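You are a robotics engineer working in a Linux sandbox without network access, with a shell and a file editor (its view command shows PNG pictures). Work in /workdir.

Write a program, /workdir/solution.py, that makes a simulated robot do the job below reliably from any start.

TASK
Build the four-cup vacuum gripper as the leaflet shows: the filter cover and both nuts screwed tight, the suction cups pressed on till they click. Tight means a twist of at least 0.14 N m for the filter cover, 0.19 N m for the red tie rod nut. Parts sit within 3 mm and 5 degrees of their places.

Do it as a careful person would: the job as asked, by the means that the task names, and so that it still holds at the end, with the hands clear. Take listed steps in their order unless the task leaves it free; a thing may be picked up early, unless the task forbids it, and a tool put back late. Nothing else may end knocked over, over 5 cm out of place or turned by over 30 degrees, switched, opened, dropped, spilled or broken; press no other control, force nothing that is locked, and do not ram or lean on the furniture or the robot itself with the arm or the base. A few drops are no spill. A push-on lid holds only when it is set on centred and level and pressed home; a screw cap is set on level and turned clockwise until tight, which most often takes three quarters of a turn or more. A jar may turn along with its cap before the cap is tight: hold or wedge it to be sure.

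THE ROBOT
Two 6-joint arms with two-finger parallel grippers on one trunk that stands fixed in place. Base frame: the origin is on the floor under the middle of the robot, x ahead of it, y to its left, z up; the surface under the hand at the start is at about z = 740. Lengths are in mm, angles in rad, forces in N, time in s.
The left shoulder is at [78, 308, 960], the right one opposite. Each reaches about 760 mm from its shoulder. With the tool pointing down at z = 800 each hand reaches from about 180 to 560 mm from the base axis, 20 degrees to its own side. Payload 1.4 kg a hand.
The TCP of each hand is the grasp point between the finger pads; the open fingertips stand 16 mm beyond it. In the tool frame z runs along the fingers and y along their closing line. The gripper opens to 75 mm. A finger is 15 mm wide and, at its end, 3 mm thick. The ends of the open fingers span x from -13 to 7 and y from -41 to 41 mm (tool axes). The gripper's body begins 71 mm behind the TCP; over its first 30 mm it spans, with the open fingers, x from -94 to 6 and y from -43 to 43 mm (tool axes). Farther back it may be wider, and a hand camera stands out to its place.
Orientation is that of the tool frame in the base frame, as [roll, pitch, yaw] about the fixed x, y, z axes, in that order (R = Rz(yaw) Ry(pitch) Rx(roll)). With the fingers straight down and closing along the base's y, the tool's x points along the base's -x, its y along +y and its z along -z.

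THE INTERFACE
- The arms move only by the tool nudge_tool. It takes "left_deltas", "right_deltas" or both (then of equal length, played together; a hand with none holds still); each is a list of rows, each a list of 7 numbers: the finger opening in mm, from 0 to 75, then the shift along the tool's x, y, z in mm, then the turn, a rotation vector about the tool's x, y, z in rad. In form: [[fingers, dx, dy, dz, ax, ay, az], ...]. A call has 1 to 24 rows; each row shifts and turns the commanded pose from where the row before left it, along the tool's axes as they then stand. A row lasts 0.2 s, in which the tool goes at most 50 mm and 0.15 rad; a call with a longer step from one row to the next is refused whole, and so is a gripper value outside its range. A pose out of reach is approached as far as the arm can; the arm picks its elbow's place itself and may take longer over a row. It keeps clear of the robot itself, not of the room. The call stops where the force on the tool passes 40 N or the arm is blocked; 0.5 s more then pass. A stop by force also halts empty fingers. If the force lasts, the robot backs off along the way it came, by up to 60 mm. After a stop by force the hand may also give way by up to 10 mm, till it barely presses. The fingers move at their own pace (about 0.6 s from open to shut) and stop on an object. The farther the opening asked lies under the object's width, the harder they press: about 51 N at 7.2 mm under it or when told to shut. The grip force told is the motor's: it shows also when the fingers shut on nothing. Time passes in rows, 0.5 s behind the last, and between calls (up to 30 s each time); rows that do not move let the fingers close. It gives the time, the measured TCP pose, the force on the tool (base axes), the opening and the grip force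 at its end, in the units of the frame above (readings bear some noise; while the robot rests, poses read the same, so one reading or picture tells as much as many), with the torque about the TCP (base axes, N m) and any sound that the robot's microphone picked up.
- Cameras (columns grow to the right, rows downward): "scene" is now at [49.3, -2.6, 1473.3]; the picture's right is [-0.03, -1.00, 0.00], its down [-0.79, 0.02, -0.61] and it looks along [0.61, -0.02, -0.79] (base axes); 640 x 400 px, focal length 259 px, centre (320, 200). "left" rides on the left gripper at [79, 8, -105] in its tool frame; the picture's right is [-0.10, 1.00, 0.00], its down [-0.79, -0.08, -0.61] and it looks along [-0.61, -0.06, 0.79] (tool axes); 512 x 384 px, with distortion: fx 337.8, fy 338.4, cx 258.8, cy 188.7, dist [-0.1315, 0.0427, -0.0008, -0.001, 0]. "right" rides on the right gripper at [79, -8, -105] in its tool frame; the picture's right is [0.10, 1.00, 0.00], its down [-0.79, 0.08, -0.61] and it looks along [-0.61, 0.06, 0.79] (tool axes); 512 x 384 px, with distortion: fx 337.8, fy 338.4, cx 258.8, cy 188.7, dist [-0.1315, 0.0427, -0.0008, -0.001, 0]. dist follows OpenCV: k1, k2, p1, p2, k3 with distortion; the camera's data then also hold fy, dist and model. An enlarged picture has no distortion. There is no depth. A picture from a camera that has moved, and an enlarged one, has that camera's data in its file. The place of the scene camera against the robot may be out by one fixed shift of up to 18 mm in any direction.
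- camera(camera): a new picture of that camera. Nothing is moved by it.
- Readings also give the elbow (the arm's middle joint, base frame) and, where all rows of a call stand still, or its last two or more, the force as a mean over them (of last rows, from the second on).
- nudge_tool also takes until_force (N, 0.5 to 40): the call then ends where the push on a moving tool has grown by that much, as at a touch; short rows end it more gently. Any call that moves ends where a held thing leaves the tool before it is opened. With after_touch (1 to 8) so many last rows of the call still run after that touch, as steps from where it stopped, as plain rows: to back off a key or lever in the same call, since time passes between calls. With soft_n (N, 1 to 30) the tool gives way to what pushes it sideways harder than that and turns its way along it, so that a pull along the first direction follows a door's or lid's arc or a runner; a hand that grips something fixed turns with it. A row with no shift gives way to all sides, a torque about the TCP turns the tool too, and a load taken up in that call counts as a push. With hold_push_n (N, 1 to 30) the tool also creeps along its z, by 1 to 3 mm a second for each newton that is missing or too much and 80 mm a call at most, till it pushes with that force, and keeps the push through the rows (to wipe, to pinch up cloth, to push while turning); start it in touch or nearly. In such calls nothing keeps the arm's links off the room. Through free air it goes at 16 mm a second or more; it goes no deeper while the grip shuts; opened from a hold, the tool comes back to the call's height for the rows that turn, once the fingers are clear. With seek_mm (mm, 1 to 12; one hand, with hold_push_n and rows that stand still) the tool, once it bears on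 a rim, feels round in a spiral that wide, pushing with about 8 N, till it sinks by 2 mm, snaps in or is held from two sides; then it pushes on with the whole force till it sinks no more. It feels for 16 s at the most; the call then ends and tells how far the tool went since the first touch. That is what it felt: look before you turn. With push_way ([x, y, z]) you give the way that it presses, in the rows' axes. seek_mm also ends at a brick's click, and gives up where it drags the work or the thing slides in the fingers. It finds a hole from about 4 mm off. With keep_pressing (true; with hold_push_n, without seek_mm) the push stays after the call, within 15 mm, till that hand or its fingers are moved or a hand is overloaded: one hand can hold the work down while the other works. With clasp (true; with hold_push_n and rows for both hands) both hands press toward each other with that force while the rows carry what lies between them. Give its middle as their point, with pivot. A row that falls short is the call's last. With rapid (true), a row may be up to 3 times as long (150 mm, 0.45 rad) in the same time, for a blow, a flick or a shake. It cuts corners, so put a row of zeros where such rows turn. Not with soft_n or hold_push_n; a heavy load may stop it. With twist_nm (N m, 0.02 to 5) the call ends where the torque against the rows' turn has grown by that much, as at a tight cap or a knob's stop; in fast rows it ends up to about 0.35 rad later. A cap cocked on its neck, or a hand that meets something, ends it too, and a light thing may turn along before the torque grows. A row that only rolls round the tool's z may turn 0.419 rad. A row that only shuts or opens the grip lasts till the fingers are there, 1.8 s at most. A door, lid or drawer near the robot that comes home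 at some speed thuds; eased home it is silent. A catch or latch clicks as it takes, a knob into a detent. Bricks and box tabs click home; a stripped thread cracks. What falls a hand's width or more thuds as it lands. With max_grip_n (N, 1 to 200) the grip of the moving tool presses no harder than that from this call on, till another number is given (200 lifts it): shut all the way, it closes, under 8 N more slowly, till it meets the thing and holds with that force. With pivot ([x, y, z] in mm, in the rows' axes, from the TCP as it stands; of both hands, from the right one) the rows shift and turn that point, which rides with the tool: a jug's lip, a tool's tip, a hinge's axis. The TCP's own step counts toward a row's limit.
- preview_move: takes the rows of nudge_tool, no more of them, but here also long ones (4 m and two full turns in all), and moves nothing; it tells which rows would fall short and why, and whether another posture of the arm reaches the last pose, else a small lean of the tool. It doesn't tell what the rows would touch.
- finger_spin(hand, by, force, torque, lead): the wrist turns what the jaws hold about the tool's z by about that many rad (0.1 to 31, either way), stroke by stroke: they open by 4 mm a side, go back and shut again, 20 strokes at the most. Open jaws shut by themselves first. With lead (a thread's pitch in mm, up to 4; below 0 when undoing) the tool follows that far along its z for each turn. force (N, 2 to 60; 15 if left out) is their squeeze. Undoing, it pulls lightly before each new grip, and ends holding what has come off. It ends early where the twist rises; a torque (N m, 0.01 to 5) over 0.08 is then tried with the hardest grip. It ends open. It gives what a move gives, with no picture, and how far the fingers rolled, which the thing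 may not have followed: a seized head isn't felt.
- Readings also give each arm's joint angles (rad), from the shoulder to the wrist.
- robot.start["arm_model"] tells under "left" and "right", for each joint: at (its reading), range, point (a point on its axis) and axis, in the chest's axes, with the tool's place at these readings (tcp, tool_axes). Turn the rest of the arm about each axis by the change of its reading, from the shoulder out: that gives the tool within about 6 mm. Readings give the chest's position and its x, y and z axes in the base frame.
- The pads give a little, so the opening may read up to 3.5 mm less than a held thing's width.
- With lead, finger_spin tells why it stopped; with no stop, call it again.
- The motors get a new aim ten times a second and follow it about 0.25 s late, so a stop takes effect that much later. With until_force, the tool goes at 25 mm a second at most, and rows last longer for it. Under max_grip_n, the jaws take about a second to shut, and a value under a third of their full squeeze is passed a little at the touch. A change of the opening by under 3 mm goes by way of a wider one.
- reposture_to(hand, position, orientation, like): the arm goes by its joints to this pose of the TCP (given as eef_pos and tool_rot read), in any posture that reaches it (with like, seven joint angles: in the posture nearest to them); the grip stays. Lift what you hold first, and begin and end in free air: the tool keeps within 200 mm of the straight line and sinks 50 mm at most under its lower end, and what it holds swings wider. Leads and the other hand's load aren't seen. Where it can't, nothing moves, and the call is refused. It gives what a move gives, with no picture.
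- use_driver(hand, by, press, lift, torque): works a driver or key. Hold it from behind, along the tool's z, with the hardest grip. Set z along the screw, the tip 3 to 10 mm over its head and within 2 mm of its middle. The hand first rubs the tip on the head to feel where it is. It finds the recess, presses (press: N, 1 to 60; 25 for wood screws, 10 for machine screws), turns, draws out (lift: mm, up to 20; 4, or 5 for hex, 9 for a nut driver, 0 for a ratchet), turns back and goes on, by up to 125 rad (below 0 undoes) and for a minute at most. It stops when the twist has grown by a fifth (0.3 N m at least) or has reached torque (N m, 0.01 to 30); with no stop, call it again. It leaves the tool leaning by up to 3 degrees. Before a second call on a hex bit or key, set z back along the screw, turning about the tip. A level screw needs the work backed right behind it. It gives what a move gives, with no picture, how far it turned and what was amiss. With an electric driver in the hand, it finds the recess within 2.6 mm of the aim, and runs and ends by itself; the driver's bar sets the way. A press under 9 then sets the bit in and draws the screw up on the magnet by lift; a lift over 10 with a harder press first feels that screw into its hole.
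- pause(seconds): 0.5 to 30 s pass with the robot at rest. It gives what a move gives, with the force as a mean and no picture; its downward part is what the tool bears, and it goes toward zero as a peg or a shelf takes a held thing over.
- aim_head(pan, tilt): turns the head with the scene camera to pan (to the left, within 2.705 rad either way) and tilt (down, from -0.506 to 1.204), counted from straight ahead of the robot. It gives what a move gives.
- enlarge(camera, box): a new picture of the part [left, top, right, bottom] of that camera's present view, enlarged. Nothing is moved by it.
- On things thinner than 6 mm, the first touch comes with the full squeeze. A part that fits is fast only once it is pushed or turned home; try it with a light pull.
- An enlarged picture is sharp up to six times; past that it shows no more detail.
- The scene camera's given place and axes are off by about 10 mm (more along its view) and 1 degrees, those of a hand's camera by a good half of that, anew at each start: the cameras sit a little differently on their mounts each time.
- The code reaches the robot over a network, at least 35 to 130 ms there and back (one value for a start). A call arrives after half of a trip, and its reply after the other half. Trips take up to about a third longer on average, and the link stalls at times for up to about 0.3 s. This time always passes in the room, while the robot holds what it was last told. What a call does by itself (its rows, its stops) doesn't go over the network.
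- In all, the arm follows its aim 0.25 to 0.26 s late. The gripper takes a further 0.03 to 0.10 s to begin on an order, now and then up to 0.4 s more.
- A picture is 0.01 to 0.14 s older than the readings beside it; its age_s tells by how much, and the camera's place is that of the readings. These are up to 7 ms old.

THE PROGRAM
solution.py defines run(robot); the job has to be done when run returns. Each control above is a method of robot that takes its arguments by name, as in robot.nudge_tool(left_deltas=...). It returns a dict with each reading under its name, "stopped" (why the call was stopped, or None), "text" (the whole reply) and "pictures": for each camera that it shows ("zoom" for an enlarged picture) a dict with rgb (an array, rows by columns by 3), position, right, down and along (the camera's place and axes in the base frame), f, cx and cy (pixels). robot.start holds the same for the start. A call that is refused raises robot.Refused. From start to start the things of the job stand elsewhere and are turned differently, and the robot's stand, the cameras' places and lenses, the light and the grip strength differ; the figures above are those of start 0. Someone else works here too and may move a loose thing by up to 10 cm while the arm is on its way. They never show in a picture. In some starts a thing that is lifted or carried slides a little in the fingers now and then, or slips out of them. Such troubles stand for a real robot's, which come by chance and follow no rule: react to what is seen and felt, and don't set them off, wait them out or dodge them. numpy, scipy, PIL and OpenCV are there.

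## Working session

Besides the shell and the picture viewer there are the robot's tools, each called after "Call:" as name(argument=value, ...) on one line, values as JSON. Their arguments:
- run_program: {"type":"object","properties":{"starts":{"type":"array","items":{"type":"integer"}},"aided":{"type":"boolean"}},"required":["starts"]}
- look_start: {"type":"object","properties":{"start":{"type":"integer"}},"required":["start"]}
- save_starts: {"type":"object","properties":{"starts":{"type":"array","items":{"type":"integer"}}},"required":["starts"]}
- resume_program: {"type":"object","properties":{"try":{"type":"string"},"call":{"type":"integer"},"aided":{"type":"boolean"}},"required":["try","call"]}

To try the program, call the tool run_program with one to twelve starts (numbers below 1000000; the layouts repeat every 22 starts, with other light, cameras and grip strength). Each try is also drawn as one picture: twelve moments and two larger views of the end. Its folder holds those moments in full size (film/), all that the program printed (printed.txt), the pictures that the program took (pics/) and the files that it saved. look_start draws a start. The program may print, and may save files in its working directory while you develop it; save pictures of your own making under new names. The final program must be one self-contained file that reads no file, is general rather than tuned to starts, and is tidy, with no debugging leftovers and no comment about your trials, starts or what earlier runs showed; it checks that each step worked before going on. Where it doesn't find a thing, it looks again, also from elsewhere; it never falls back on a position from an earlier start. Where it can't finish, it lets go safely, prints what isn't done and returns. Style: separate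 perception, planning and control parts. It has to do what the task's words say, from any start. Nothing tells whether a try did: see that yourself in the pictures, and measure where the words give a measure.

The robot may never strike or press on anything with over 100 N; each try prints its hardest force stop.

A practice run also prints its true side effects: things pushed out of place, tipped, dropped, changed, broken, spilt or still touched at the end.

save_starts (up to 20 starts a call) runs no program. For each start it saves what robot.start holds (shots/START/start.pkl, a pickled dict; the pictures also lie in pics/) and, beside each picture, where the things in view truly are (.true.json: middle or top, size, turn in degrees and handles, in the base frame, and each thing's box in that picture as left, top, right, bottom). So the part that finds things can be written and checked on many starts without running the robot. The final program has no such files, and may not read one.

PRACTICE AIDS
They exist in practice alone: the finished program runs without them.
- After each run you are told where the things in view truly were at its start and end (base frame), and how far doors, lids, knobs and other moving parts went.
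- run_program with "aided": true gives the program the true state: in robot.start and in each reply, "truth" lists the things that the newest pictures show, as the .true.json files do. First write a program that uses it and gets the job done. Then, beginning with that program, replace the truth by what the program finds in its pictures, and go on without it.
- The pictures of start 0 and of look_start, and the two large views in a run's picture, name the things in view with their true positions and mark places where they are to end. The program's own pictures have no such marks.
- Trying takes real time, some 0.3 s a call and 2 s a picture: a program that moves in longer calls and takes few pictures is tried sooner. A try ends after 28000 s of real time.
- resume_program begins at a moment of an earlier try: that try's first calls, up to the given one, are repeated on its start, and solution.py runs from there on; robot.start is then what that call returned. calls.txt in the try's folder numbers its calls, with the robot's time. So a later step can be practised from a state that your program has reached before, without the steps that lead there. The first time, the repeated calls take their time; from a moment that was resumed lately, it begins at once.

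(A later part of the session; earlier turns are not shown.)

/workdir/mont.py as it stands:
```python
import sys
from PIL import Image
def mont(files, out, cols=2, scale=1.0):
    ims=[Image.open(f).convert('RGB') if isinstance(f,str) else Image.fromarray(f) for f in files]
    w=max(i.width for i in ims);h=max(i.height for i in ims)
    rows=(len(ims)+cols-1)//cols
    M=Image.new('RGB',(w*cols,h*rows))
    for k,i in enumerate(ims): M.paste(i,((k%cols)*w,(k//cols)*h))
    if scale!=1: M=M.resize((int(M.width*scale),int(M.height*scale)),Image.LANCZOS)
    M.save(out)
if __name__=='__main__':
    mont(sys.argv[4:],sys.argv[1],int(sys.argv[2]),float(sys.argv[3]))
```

View /workdir/tmp/a.png

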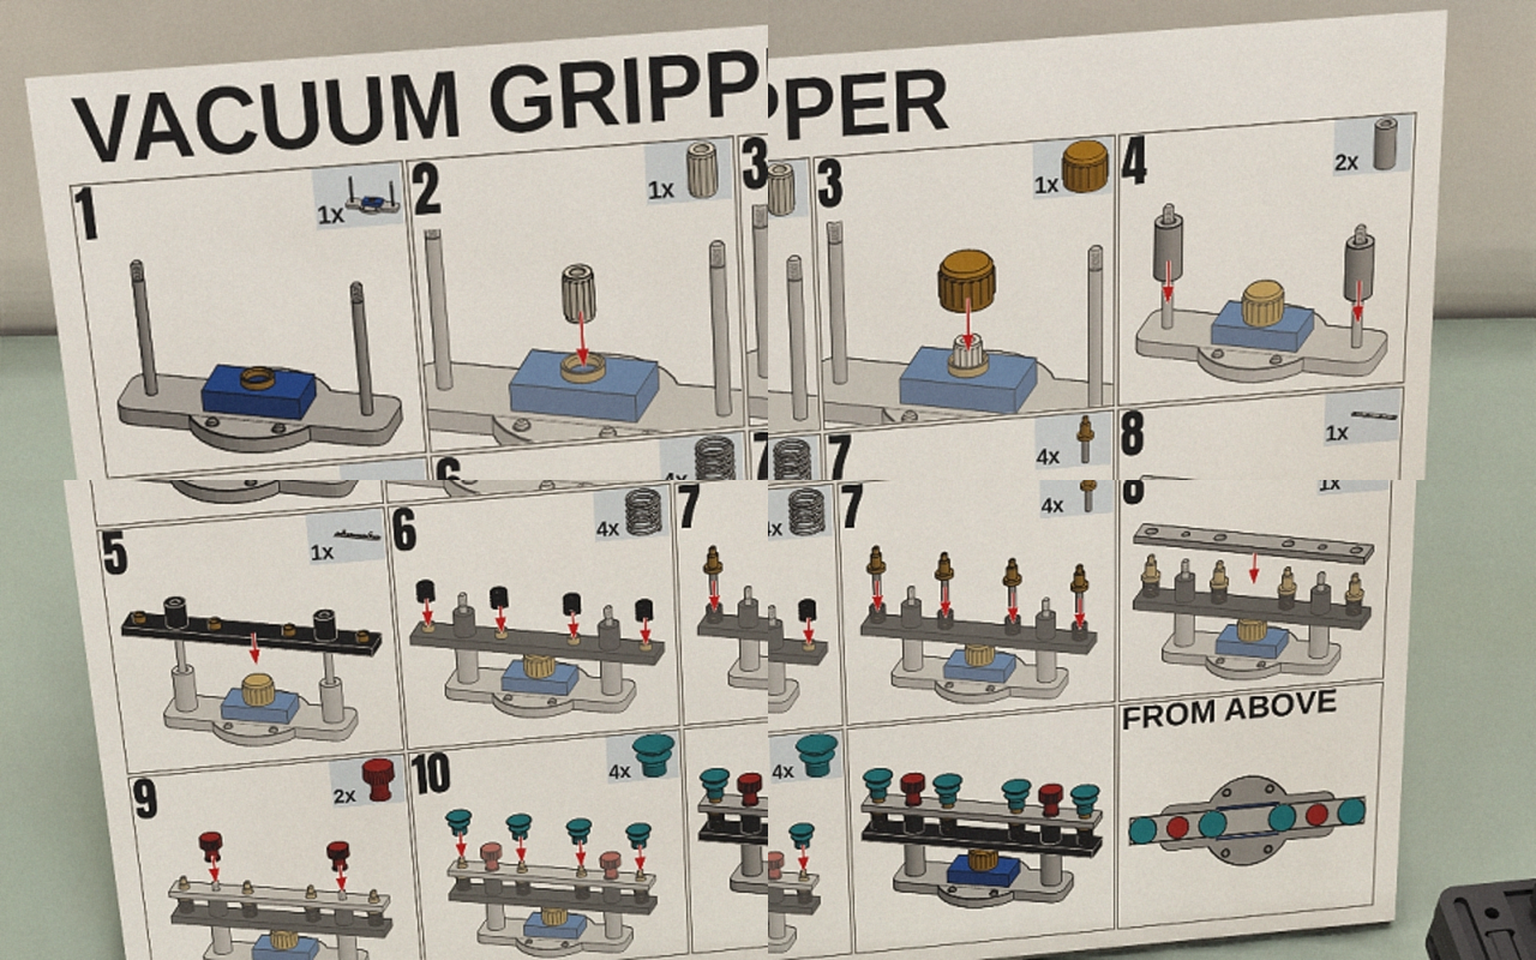

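View /workdir/tmp/b.png

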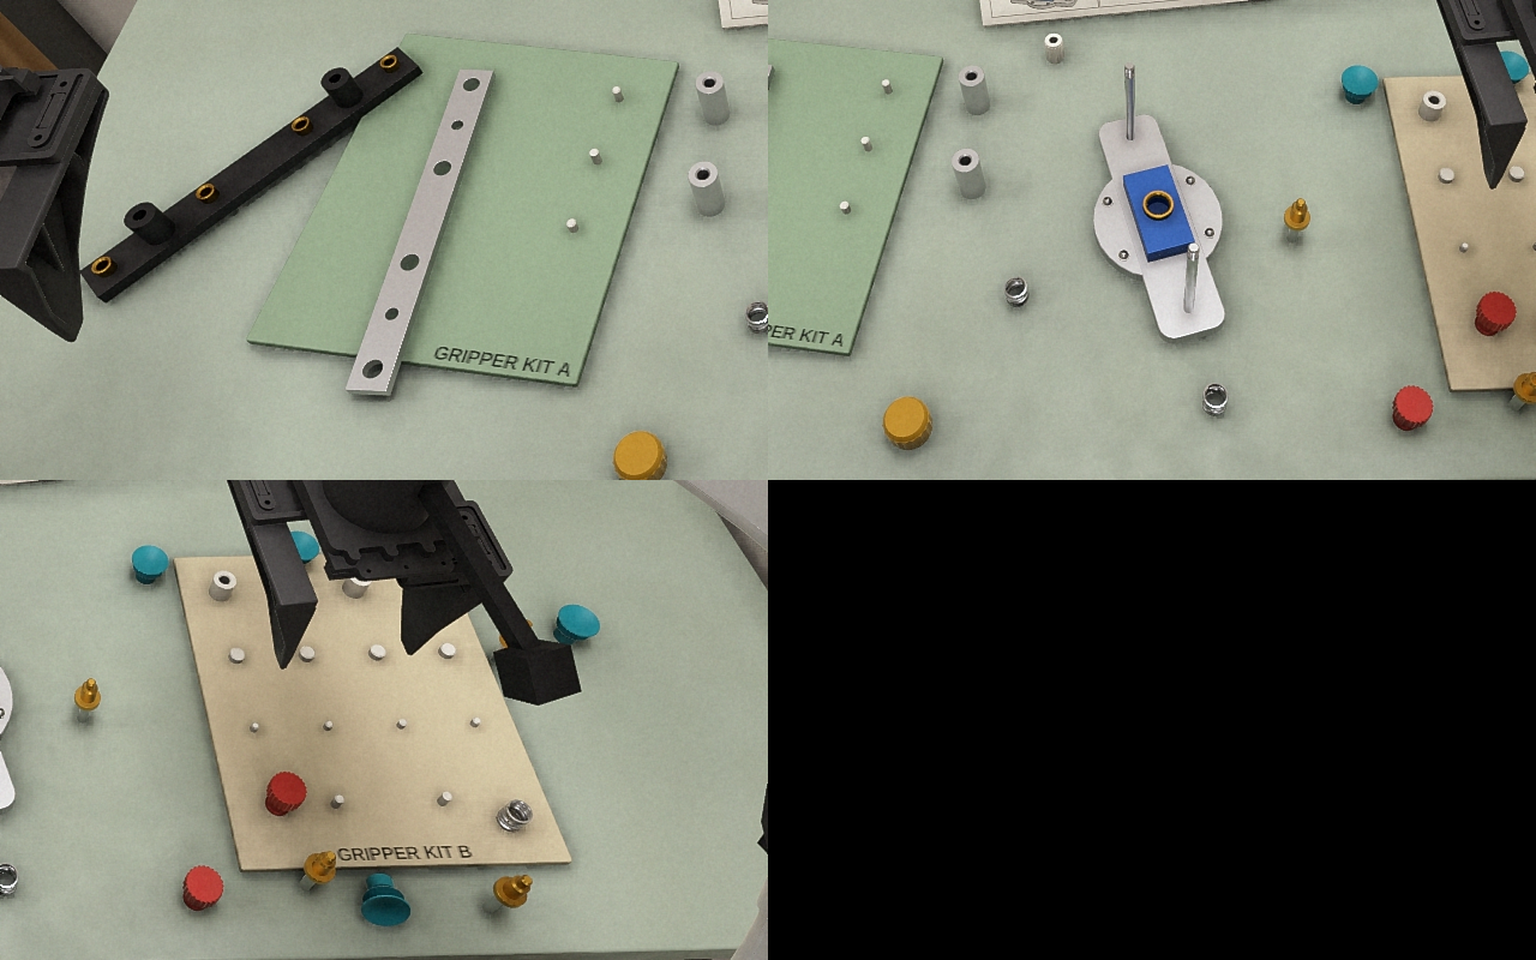

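```bash
cd /workdir; cat > tmp/ls.py <<'EOF'
import json,glob,collections,numpy as np
D=collections.defaultdict(list)
for s in range(20):
    th={}
    for c in('scene','left','right'):
        for t in json.load(open(f'shots/{s}/pics/000_{c}.true.json'))['things']:
            th[(t['name'],tuple(t['centre']))]=t
    cnt=collections.Counter(k[0] for k in th)
    print(s,dict(cnt))
    for k,t in th.items(): D[k[0]].append((s,t))
for n,l in D.items():
    print('==',n)
    C=np.array([t['centre'] for s,t in l]); print(' range',C.min(0),C.max(0))
    print(' sizes',collections.Counter(tuple(t['size']) for s,t in l))
    print(' tilt',collections.Counter((t['tilt'],tuple(t['foot_top_z'])) for s,t in l))
    if len(l)<=22: print([(s,t['centre'][:2],t['yaw']) for s,t in l])
EOF
python3 tmp/ls.py; python3 - <<'EOF'
from PIL import Image
import sys; sys.path.insert(0,'/workdir')
from mont import mont
import numpy as np
for k in range(2):
    mont([np.array(Image.open(f'/workdir/shots/{s}/pics/000_scene.png').convert('RGB'))[80:340,70:570] for s in range(k*10,k*10+10)],f'/workdir/tmp/s{k}.png',3,1.2)
EOF
```

```text
0 {'gripper flange': 1, 'filter element': 1, 'spacer tube': 2, 'carrier bar': 1, 'keeper bar': 1, 'cup plunger': 4, 'coil spring': 3, 'filter cover': 1, 'red tie rod nut': 2}
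1 {'gripper flange': 1, 'spacer tube': 2, 'carrier bar': 1, 'keeper bar': 1, 'coil spring': 4, 'cup plunger': 3, 'filter cover': 1, 'red tie rod nut': 2, 'suction cup': 1}
2 {'gripper flange': 1, 'filter element': 1, 'spacer tube': 2, 'carrier bar': 1, 'keeper bar': 1, 'coil spring': 4, 'cup plunger': 4, 'filter cover': 1, 'red tie rod nut': 1}
3 {'gripper flange': 1, 'filter element': 1, 'spacer tube': 2, 'carrier bar': 1, 'keeper bar': 1, 'coil spring': 4, 'cup plunger': 4, 'filter cover': 1, 'red tie rod nut': 1}
4 {'gripper flange': 1, 'filter element': 1, 'spacer tube': 2, 'carrier bar': 1, 'keeper bar': 1, 'coil spring': 4, 'cup plunger': 4, 'filter cover': 1, 'red tie rod nut': 1}
5 {'gripper flange': 1, 'filter element': 1, 'spacer tube': 2, 'carrier bar': 1, 'keeper bar': 1, 'coil spring': 4, 'cup plunger': 4, 'filter cover': 1, 'red tie rod nut': 1}
6 {'gripper flange': 1, 'filter element': 1, 'spacer tube': 2, 'carrier bar': 1, 'keeper bar': 1, 'coil spring': 3, 'cup plunger': 4, 'filter cover': 1, 'red tie rod nut': 2}
7 {'gripper flange': 1, 'spacer tube': 2, 'carrier bar': 1, 'keeper bar': 1, 'coil spring': 4, 'cup plunger': 4, 'filter cover': 1, 'red tie rod nut': 2}
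8 {'gripper flange': 1, 'filter element': 1, 'spacer tube': 2, 'carrier bar': 1, 'keeper bar': 1, 'coil spring': 4, 'cup plunger': 3, 'filter cover': 1, 'red tie rod nut': 2}
9 {'gripper flange': 1, 'filter element': 1, 'spacer tube': 2, 'carrier bar': 1, 'keeper bar': 1, 'coil spring': 4, 'cup plunger': 4, 'filter cover': 1, 'red tie rod nut': 1}
10 {'gripper flange': 1, 'filter element': 1, 'spacer tube': 2, 'carrier bar': 1, 'keeper bar': 1, 'coil spring': 4, 'cup plunger': 4, 'filter cover': 1, 'red tie rod nut': 1}
11 {'gripper flange': 1, 'filter element': 1, 'spacer tube': 2, 'carrier bar': 1, 'keeper bar': 1, 'coil spring': 4, 'cup plunger': 4, 'filter cover': 1, 'red tie rod nut': 1}
12 {'gripper flange': 1, 'filter element': 1, 'spacer tube': 2, 'carrier bar': 1, 'keeper bar': 1, 'coil spring': 4, 'cup plunger': 4, 'filter cover': 1, 'red tie rod nut': 1}
13 {'gripper flange': 1, 'filter element': 1, 'spacer tube': 2, 'carrier bar': 1, 'keeper bar': 1, 'coil spring': 4, 'cup plunger': 4, 'filter cover': 1, 'red tie rod nut': 1}
14 {'gripper flange': 1, 'filter element': 1, 'spacer tube': 2, 'carrier bar': 1, 'keeper bar': 1, 'coil spring': 4, 'cup plunger': 2, 'filter cover': 1, 'red tie rod nut': 2, 'suction cup': 1}
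15 {'gripper flange': 1, 'filter element': 1, 'spacer tube': 2, 'carrier bar': 1, 'keeper bar': 1, 'coil spring': 4, 'cup plunger': 4, 'filter cover': 1, 'red tie rod nut': 1}
16 {'gripper flange': 1, 'filter element': 1, 'spacer tube': 2, 'carrier bar': 1, 'keeper bar': 1, 'coil spring': 4, 'cup plunger': 4, 'filter cover': 1, 'red tie rod nut': 1}
17 {'gripper flange': 1, 'filter element': 1, 'spacer tube': 2, 'carrier bar': 1, 'keeper bar': 1, 'coil spring': 4, 'cup plunger': 4, 'filter cover': 1, 'red tie rod nut': 1}
18 {'gripper flange': 1, 'filter element': 1, 'spacer tube': 2, 'carrier bar': 1, 'keeper bar': 1, 'coil spring': 4, 'cup plunger': 4, 'filter cover': 1, 'red tie rod nut': 1}
19 {'gripper flange': 1, 'filter element': 1, 'spacer tube': 2, 'carrier bar': 1, 'keeper bar': 1, 'coil spring': 3, 'cup plunger': 4, 'filter cover': 1, 'red tie rod nut': 2}
== gripper flange
 range [420. -65. 796.] [602. 159. 796.]
 sizes Counter({(200.0, 104.0, 112.0): 20})
 tilt Counter({(0, (740.0, 852.0)): 20})
[(0, [449.0, -29.0], -165.0), (1, [559.0, 63.0], -95.0), (2, [486.0, 67.0], -92.0), (3, [547.0, 50.0], -90.0), (4, [602.0, -65.0], 96.0), (5, [432.0, -20.0], -89.0), (6, [454.0, 159.0], -88.0), (7, [446.0, 91.0], 13.0), (8, [479.0, 87.0], -101.0), (9, [473.0, 41.0], 20.0), (10, [498.0, 125.0], -137.0), (11, [569.0, 106.0], 56.0), (12, [546.0, 159.0], -49.0), (13, [504.0, -7.0], -91.0), (14, [525.0, 12.0], 87.0), (15, [575.0, 127.0], -150.0), (16, [420.0, 76.0], 90.0), (17, [455.0, -57.0], -150.0), (18, [497.0, -18.0], -134.0), (19, [481.0, 108.0], -82.0)]
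== filter element
 range [267.  40. 753.] [669. 548. 761.]
 sizes Counter({(17.0, 17.0, 26.0): 18})
 tilt Counter({(0, (740.0, 766.0)): 12, (0, (748.0, 774.0)): 6})
[(0, [622.0, 58.0], -39.0), (2, [296.0, 188.0], -68.0), (3, [447.0, 548.0], 22.0), (4, [422.0, 204.0], -100.0), (5, [293.0, 40.0], -61.0), (6, [515.0, 493.0], -154.0), (8, [669.0, 332.0], -24.0), (9, [390.0, 274.0], -81.0), (10, [450.0, 290.0], 180.0), (11, [437.0, 59.0], -145.0), (12, [661.0, 365.0], -68.0), (13, [549.0, 160.0], -31.0), (14, [366.0, 80.0], 151.0), (15, [448.0, 305.0], -25.0), (16, [564.0, 254.0], -23.0), (17, [343.0, 472.0], 94.0), (18, [267.0, 298.0], 158.0), (19, [631.0, 131.0], -107.0)]
== spacer tube
 range [213. -34. 762.] [696. 570. 770.]
 sizes Counter({(22.0, 21.0, 44.0): 40})
 tilt Counter({(0, (740.0, 784.0)): 30, (0, (748.0, 792.0)): 10})
== carrier bar
 range [381. 343. 758.] [545. 674. 766.]
 sizes Counter({(270.0, 32.0, 36.0): 20})
 tilt Counter({(0, (748.0, 784.0)): 8, (3, (740.0, 786.0)): 2, (0, (740.0, 776.0)): 2, (5, (740.0, 791.0)): 2, (3, (740.0, 789.0)): 1, (8, (740.0, 789.0)): 1, (5, (740.0, 789.0)): 1, (4, (740.0, 786.0)): 1, (2, (740.0, 786.0)): 1, (4, (740.0, 789.0)): 1})
[(0, [525.0, 474.0], -43.0), (1, [497.0, 403.0], -14.0), (2, [480.0, 465.0], 18.0), (3, [499.0, 439.0], -1.0), (4, [500.0, 401.0], 134.0), (5, [442.0, 370.0], -5.0), (6, [457.0, 674.0], -160.0), (7, [545.0, 406.0], -178.0), (8, [387.0, 536.0], 164.0), (9, [460.0, 398.0], -3.0), (10, [394.0, 580.0], 30.0), (11, [405.0, 495.0], 156.0), (12, [478.0, 632.0], -146.0), (13, [480.0, 435.0], 147.0), (14, [486.0, 464.0], 28.0), (15, [509.0, 589.0], 57.0), (16, [527.0, 519.0], 126.0), (17, [388.0, 343.0], -8.0), (18, [381.0, 507.0], 126.0), (19, [454.0, 583.0], -164.0)]
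== keeper bar
 range [335.  76. 744.] [661. 477. 752.]
 sizes Counter({(270.0, 28.0, 8.0): 20})
 tilt Counter({(0, (748.0, 756.0)): 16, (0, (740.0, 748.0)): 3, (3, (740.0, 761.0)): 1})
[(0, [475.0, 332.0], 176.0), (1, [555.0, 316.0], 173.0), (2, [581.0, 76.0], 92.0), (3, [404.0, 267.0], 66.0), (4, [463.0, 261.0], 0.0), (5, [351.0, 262.0], -176.0), (6, [335.0, 419.0], 85.0), (7, [485.0, 358.0], 1.0), (8, [620.0, 393.0], 2.0), (9, [648.0, 260.0], -88.0), (10, [400.0, 460.0], 0.0), (11, [423.0, 362.0], 1.0), (12, [500.0, 410.0], 0.0), (13, [430.0, 316.0], 1.0), (14, [661.0, 107.0], 94.0), (15, [604.0, 397.0], -164.0), (16, [481.0, 384.0], -12.0), (17, [406.0, 256.0], -2.0), (18, [497.0, 293.0], -1.0), (19, [491.0, 477.0], 179.0)]
== cup plunger
 range [ 235. -509.  749.] [651. 161. 778.]
 sizes Counter({(20.0, 20.0, 61.0): 76})
 tilt Counter({(0, (740.0, 801.0)): 47, (0, (748.0, 809.0)): 26, (90, (746.0, 770.0)): 1, (90, (739.0, 761.0)): 1, (79, (731.0, 767.0)): 1})
== coil spring
 range [ 224. -557.  749.] [750. 264. 758.]
 sizes Counter({(18.0, 17.0, 20.0): 77})
 tilt Counter({(0, (740.0, 760.0)): 53, (0, (748.0, 768.0)): 20, (90, (737.0, 760.0)): 2, (90, (740.0, 757.0)): 1, (90, (736.0, 761.0)): 1})
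== filter cover
 range [277. -20. 752.] [616. 330. 760.]
 sizes Counter({(32.0, 32.0, 24.0): 20})
 tilt Counter({(0, (740.0, 763.0)): 17, (0, (748.0, 771.0)): 3})
[(0, [292.0, 153.0], -176.0), (1, [443.0, 164.0], -50.0), (2, [319.0, 75.0], -43.0), (3, [515.0, 189.0], 41.0), (4, [506.0, 97.0], -96.0), (5, [326.0, 96.0], 53.0), (6, [574.0, 219.0], 31.0), (7, [550.0, -20.0], 174.0), (8, [519.0, 330.0], -90.0), (9, [414.0, 161.0], 93.0), (10, [277.0, 173.0], 50.0), (11, [421.0, 138.0], -88.0), (12, [592.0, 320.0], -162.0), (13, [616.0, 135.0], 82.0), (14, [425.0, 287.0], 53.0), (15, [393.0, 73.0], -114.0), (16, [552.0, 97.0], -152.0), (17, [429.0, 71.0], 86.0), (18, [346.0, 105.0], 12.0), (19, [322.0, 266.0], -55.0)]
== red tie rod nut
 range [ 275. -415.  755.] [739. 142. 763.]
 sizes Counter({(26.0, 26.0, 31.0): 27})
 tilt Counter({(0, (740.0, 771.0)): 19, (0, (748.0, 779.0)): 7, (180, (740.0, 771.0)): 1})
== suction cup
 range [346. -91. 752.] [687. -82. 752.]
 sizes Counter({(32.0, 32.0, 24.0): 2})
 tilt Counter({(0, (740.0, 764.0)): 2})
[(1, [687.0, -82.0], -105.0), (14, [346.0, -91.0], 44.0)]
```

View /workdir/tmp/s0.png

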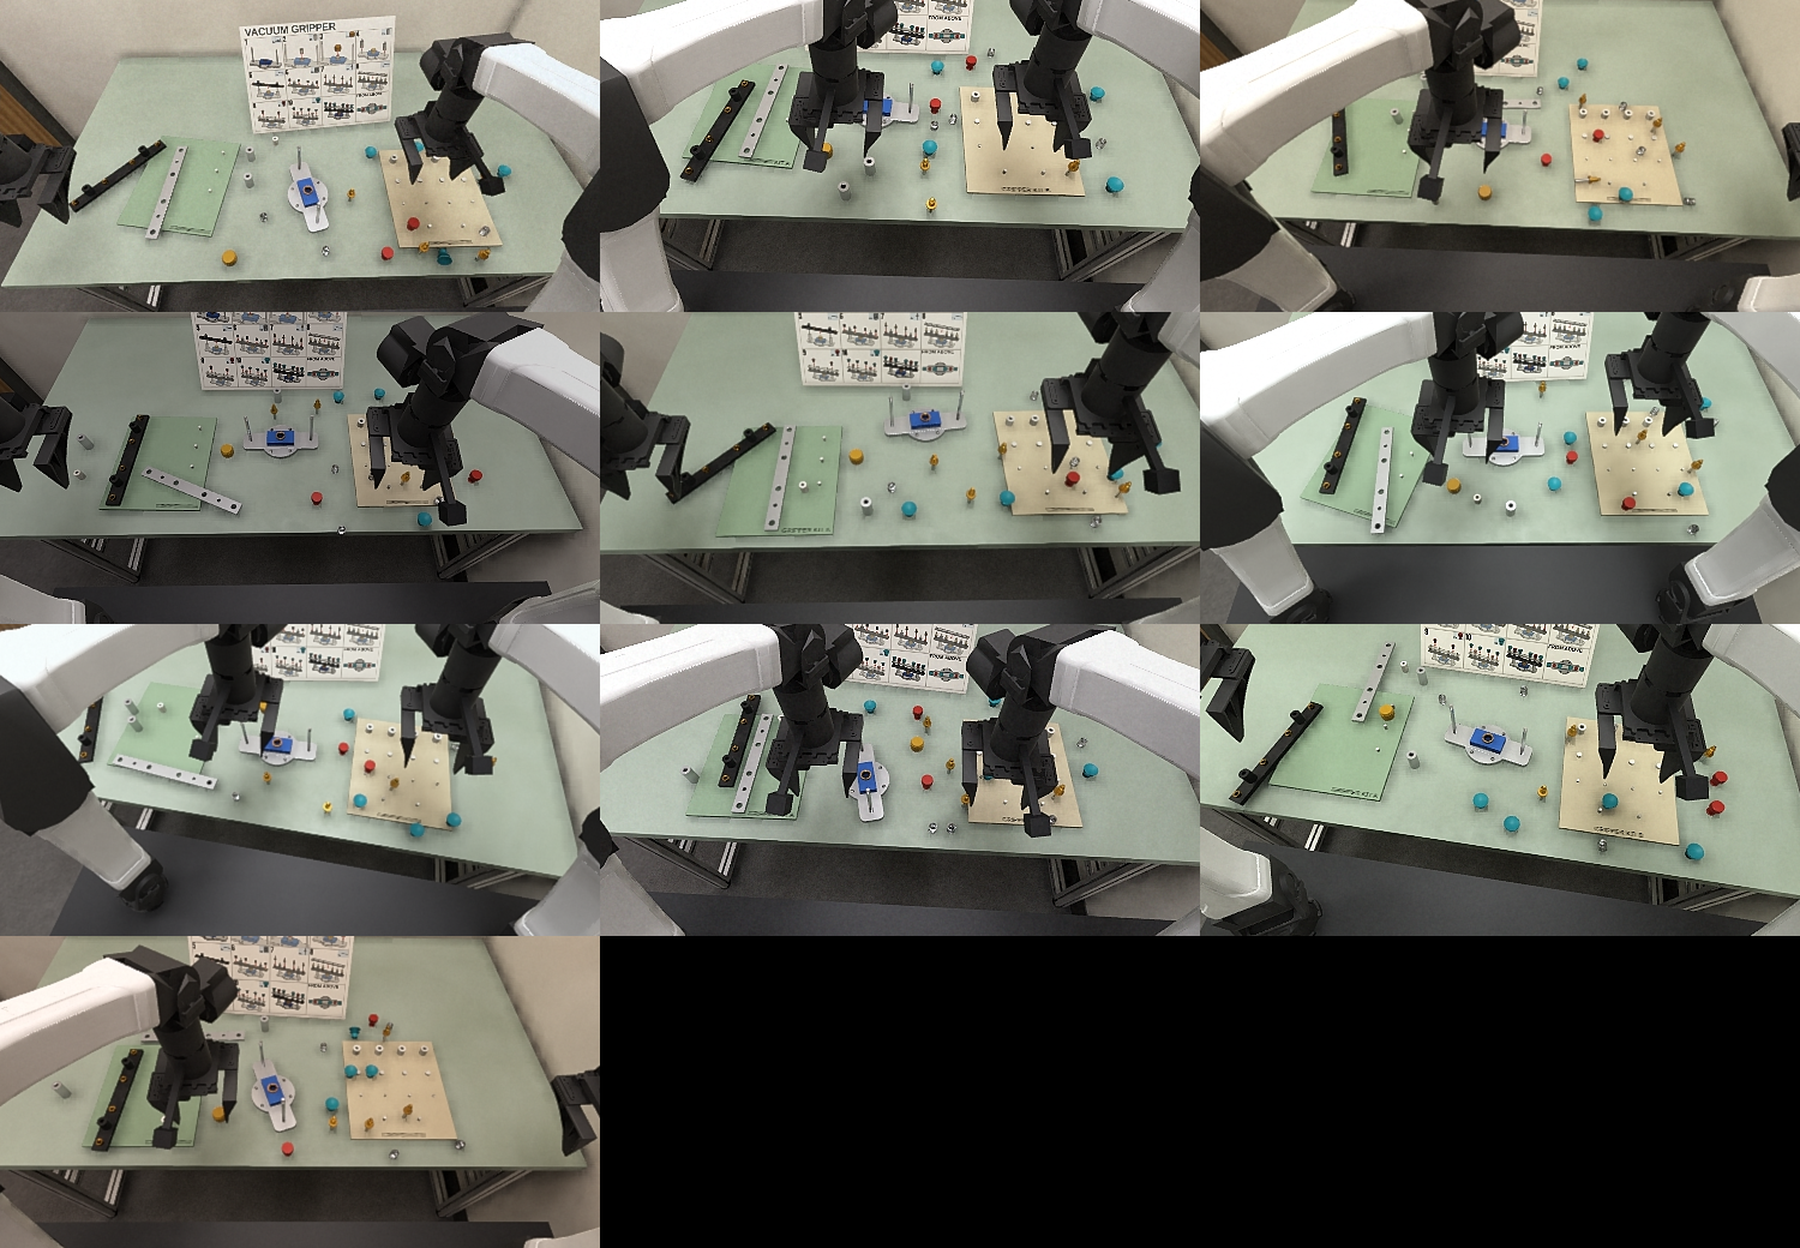

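View /workdir/tmp/s1.png

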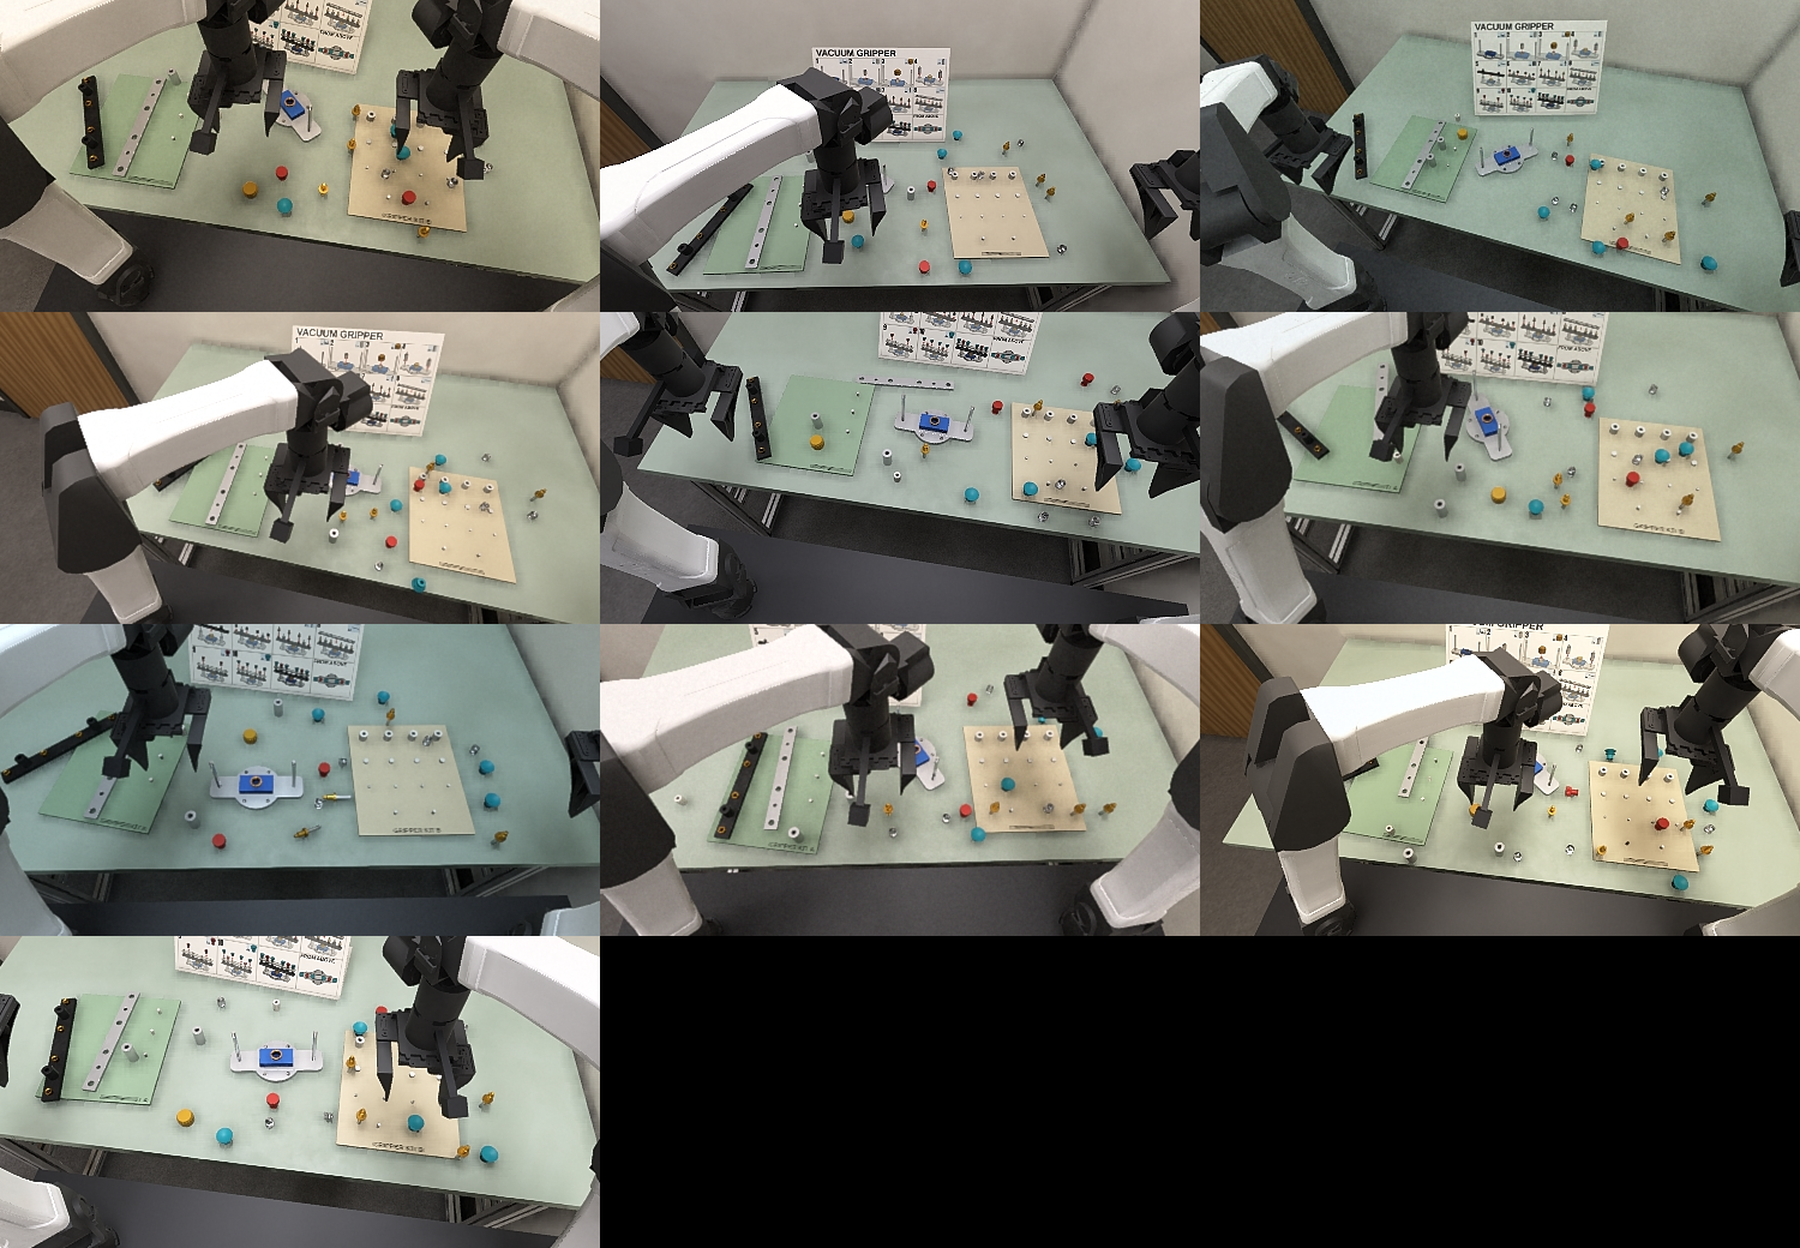

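```bash
cd /workdir; cat > solution.py <<'EOF'
import numpy as np, pickle, time, os
from scipy.spatial.transform import Rotation as Rot
np.set_printoptions(precision=2, suppress=True, linewidth=200)
def pose(r,h): return np.array(r[h+'_eef_pos']), Rot.from_euler('xyz', r[h+'_tool_rot']).as_matrix()
def run(robot):
    s = robot.start
    h='right'
    def show(tag,r):
        p,R=pose(r,h)
        print(tag, 't',r['time_s'], p, np.degrees(Rot.from_matrix(R@R0.T).as_rotvec()), r[h+'_wrist_force'], r[h+'_ft_torque'], r[h+'_grip_width'], r['stopped'], list(r.get('pictures',{})), round(time.time()-t0,2))
    p0,R0=pose(s,h); t0=time.time()
    show('start',s)
    def n(rows,**k):
        r=robot.nudge_tool(right_deltas=rows,**k); show(str(rows[0])+'x%d'%len(rows),r); return r
    r=n([[75,0,0,0,0,0,0]])
    print(r['text']); print(r.keys())
    r=n([[75,0,0,0,0,0,0]])
    r=n([[75,0,0,25,0,0,0]]*2)
    r=n([[75,0,0,0,0,0,0]])
    r=n([[75,0,0,0,0,0,0]])
    r=robot.pause(seconds=2); show('pause',r)
    for i in range(6): n([[75,1,0,0,0,0,0]])
    for i in range(8): n([[75,-1,0,0,0,0,0]])
    for i in range(6): n([[75,0,1,0,0,0,0]])
    for i in range(8): n([[75,0,-1,0,0,0,0]])
    for i in range(6): n([[75,0,0,1,0,0,0]])
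    for i in range(8): n([[75,0,0,-1,0,0,0]])
    for i in range(4): n([[75,0,0,0,0.01,0,0]])
    for i in range(6): n([[75,0,0,0,-0.01,0,0]])
    for i in range(4): n([[75,0,0,0,0,0.01,0]])
    for i in range(6): n([[75,0,0,0,0,-0.01,0]])
    for i in range(4): n([[75,0,0,0,0,0,0.01]])
    for i in range(6): n([[75,0,0,0,0,0,-0.01]])
    n([[75,0,25,0,0,0,0]]*6)
    n([[75,0,-25,0,0,0,0]]*6)
    n([[75,-25,0,0,0,0,0]]*6)
    n([[75,25,0,0,0,0,0]]*6)
    r=robot.preview_move(right_deltas=[[75,-500,0,0,0,0,0]]); print(r)
    r=robot.preview_move(right_deltas=[[75,-50,0,0,0,0,0]]); print(r)
    r=robot.camera(camera='right'); show('cam',r); print(r['text'])
    r=robot.enlarge(camera='right',box=[200,150,300,225]); print(r['text'],r.keys(), time.time()-t0)
    print({k:v for k,v in r['pictures']['zoom'].items() if k!='rgb'}, r['pictures']['zoom']['rgb'].shape)
    r=robot.enlarge(camera='right',box=[0,0,512,384]); print(r['text'], time.time()-t0)
    print({k:v for k,v in r['pictures']['zoom'].items() if k!='rgb'}, r['pictures']['zoom']['rgb'].shape)
    r=robot.enlarge(camera='right',box=[100,100,200,300]); print(r['text'], time.time()-t0)
    print({k:v for k,v in r['pictures']['zoom'].items() if k!='rgb'}, r['pictures']['zoom']['rgb'].shape)
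    r=robot.aim_head(pan=0.3,tilt=1.0); print(r['text'], r.keys())
EOF
```

```text
(no output)
```

Call:
run_program(starts=[0])

```text
start 0: the program crashed; ended at 68 s after 85 calls; force stops 0; side effects: none; picture: runs/003_start0/film.png
truly, at the start (base frame, mm): gripper flange middle [449.0, -29.0, 796.0], turned -165.0 degrees; filter element middle [622.0, 58.0, 753.0], turned -39.0 degrees; spacer tube middle [571.0, 125.0, 762.0], turned 28.0 degrees; spacer tube middle [487.0, 123.0, 762.0], turned -123.0 degrees; carrier bar middle [525.0, 474.0, 763.0], turned -43.0 degrees; keeper bar middle [475.0, 332.0, 752.0], turned 176.0 degrees; cup plunger middle [433.0, -136.0, 770.0], turned -142.0 degrees; coil spring middle [389.0, 81.0, 750.0], turned -13.0 degrees; cup plunger middle [278.0, -405.0, 770.0], turned -85.0 degrees; coil spring middle [304.0, -65.0, 750.0], turned 106.0 degrees; cup plunger middle [297.0, -280.0, 770.0], turned 113.0 degrees; coil spring middle [338.0, -439.0, 758.0], turned 68.0 degrees; cup plunger middle [477.0, -484.0, 770.0], turned 157.0 degrees; filter cover middle [292.0, 153.0, 752.0], turned -176.0 degrees; red tie rod nut middle [290.0, -200.0, 755.0], turned -68.0 degrees; red tie rod nut middle [355.0, -272.0, 763.0], turned 15.0 degrees
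truly, at the end (base frame, mm): gripper flange middle [449.0, -29.0, 796.0], turned -165.0 degrees; filter element middle [622.0, 58.0, 753.0], turned -39.0 degrees; spacer tube middle [571.0, 125.0, 762.0], turned 28.0 degrees; spacer tube middle [487.0, 123.0, 762.0], turned -123.0 degrees; carrier bar middle [525.0, 474.0, 763.0], turned -43.0 degrees; keeper bar middle [475.0, 332.0, 752.0], turned 176.0 degrees; cup plunger middle [433.0, -136.0, 770.0], turned -142.0 degrees; coil spring middle [389.0, 81.0, 750.0], turned -13.0 degrees; cup plunger middle [278.0, -405.0, 770.0], turned -85.0 degrees; coil spring middle [304.0, -65.0, 750.0], turned 106.0 degrees; cup plunger middle [297.0, -280.0, 770.0], turned 113.0 degrees; coil spring middle [338.0, -439.0, 758.0], turned 68.0 degrees; cup plunger middle [477.0, -484.0, 770.0], turned 157.0 degrees; filter cover middle [292.0, 153.0, 752.0], turned -176.0 degrees; red tie rod nut middle [290.0, -200.0, 755.0], turned -68.0 degrees; red tie rod nut middle [355.0, -272.0, 763.0], turned 15.0 degrees
1 t 57.3 [ 368.9 -261.   913.4] [ 1.3  -0.88 -1.83] [0.1, 0.4, -0.3] [0.01, 0.0, 0.0] 75.1 None [] 50.31
[75, 0, 0, 0, 0, 0, -0.01]x1 t 58.1 [ 368.8 -260.8  913.3] [ 1.3  -0.94 -1.43] [0.0, 0.5, -0.2] [0.01, -0.01, 0.02] 75.1 None [] 50.94
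[75, 0, 0, 0, 0, 0, -0.01]x1 t 58.8 [ 368.7 -261.   913.4] [ 1.31 -0.87 -0.68] [0.9, 0.7, -0.5] [0.0, -0.03, -0.02] 75.1 None [] 51.64
[75, 0, 0, 0, 0, 0, -0.01]x1 t 59.6 [ 368.7 -261.1  913.3] [ 1.31 -0.87 -0.51] [-0.4, -0.6, 0.3] [0.03, -0.04, -0.02] 75.1 None [] 52.33
[75, 0, 0, 0, 0, 0, -0.01]x1 t 60.3 [ 368.1 -261.3  913.7] [ 1.32 -0.8   0.3 ] [-0.3, -0.2, -0.1] [0.02, -0.01, -0.03] 75.1 None [] 53.43
[75, 0, 0, 0, 0, 0, -0.01]x1 t 61.1 [ 368.6 -260.8  913. ] [ 1.32 -0.97  0.82] [-2.6, -0.5, -1.7] [-0.03, -0.01, -0.02] 75.1 None [] 54.09
[75, 0, 25, 0, 0, 0, 0]x6 t 62.9 [ 365.9 -109.7  918.6] [ 1.61 -1.19  1.17] [-1.2, -0.8, -0.7] [0.0, -0.02, 0.01] 75.1 None [] 55.62
[75, 0, -25, 0, 0, 0, 0]x6 t 64.8 [ 368.4 -259.4  913.1] [ 0.81 -0.97  0.99] [1.9, 0.5, 0.7] [0.02, 0.01, -0.02] 75.1 None [] 56.94
[75, -25, 0, 0, 0, 0, 0]x6 t 66.5 [ 508.4 -258.4  918.1] [ 1.04 -1.6   0.99] [3.8, 0.6, 0.1] [-0.06, 0.05, -0.01] 75.1 None [] 58.91
[75, 25, 0, 0, 0, 0, 0]x6 t 68.3 [ 359.  -263.3  911. ] [ 1.04 -1.48  1.11] [1.9, 0.9, -0.3] [0.01, 0.01, 0.05] 75.1 None [] 60.19
{'stopped': None, 'text': 'right hand would fall short: row 1 (row 1: joint 4 at its end (1 is at the shoulder); short by 348.0 mm and 0.0 rad; no clear posture reaches the last pose from here)', 'right hand would fall short': 'row 1 (row 1: joint 4 at its end (1 is at the shoulder); short by 348.0 mm and 0.0 rad; no clear posture reaches the last pose from here)', 'pictures': {}}
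{'stopped': None, 'text': 'every row is in reach', 'every row is in reach': '', 'pictures': {}}
Traceback (most recent call last):
  File "solution.py", line 40, in run
    r=robot.camera(camera='right'); show('cam',r); print(r['text'])
                                    ~~~~^^^^^^^^^
  File "solution.py", line 9, in show
    p,R=pose(r,h)
        ~~~~^^^^^
  File "solution.py", line 4, in pose
    def pose(r,h): return np.array(r[h+'_eef_pos']), Rot.from_euler('xyz', r[h+'_tool_rot']).as_matrix()
                                   ~^^^^^^^^^^^^^^
KeyError: 'right_eef_pos'
```

```bash
cd /workdir; cat runs/002_start0/printed.txt | cut -c1-600; ls runs/002_start0/pics | wc -l
```

```text
0
cat: runs/002_start0/printed.txt: No such file or directory
ls: cannot access 'runs/002_start0/pics': No such file or directory
```

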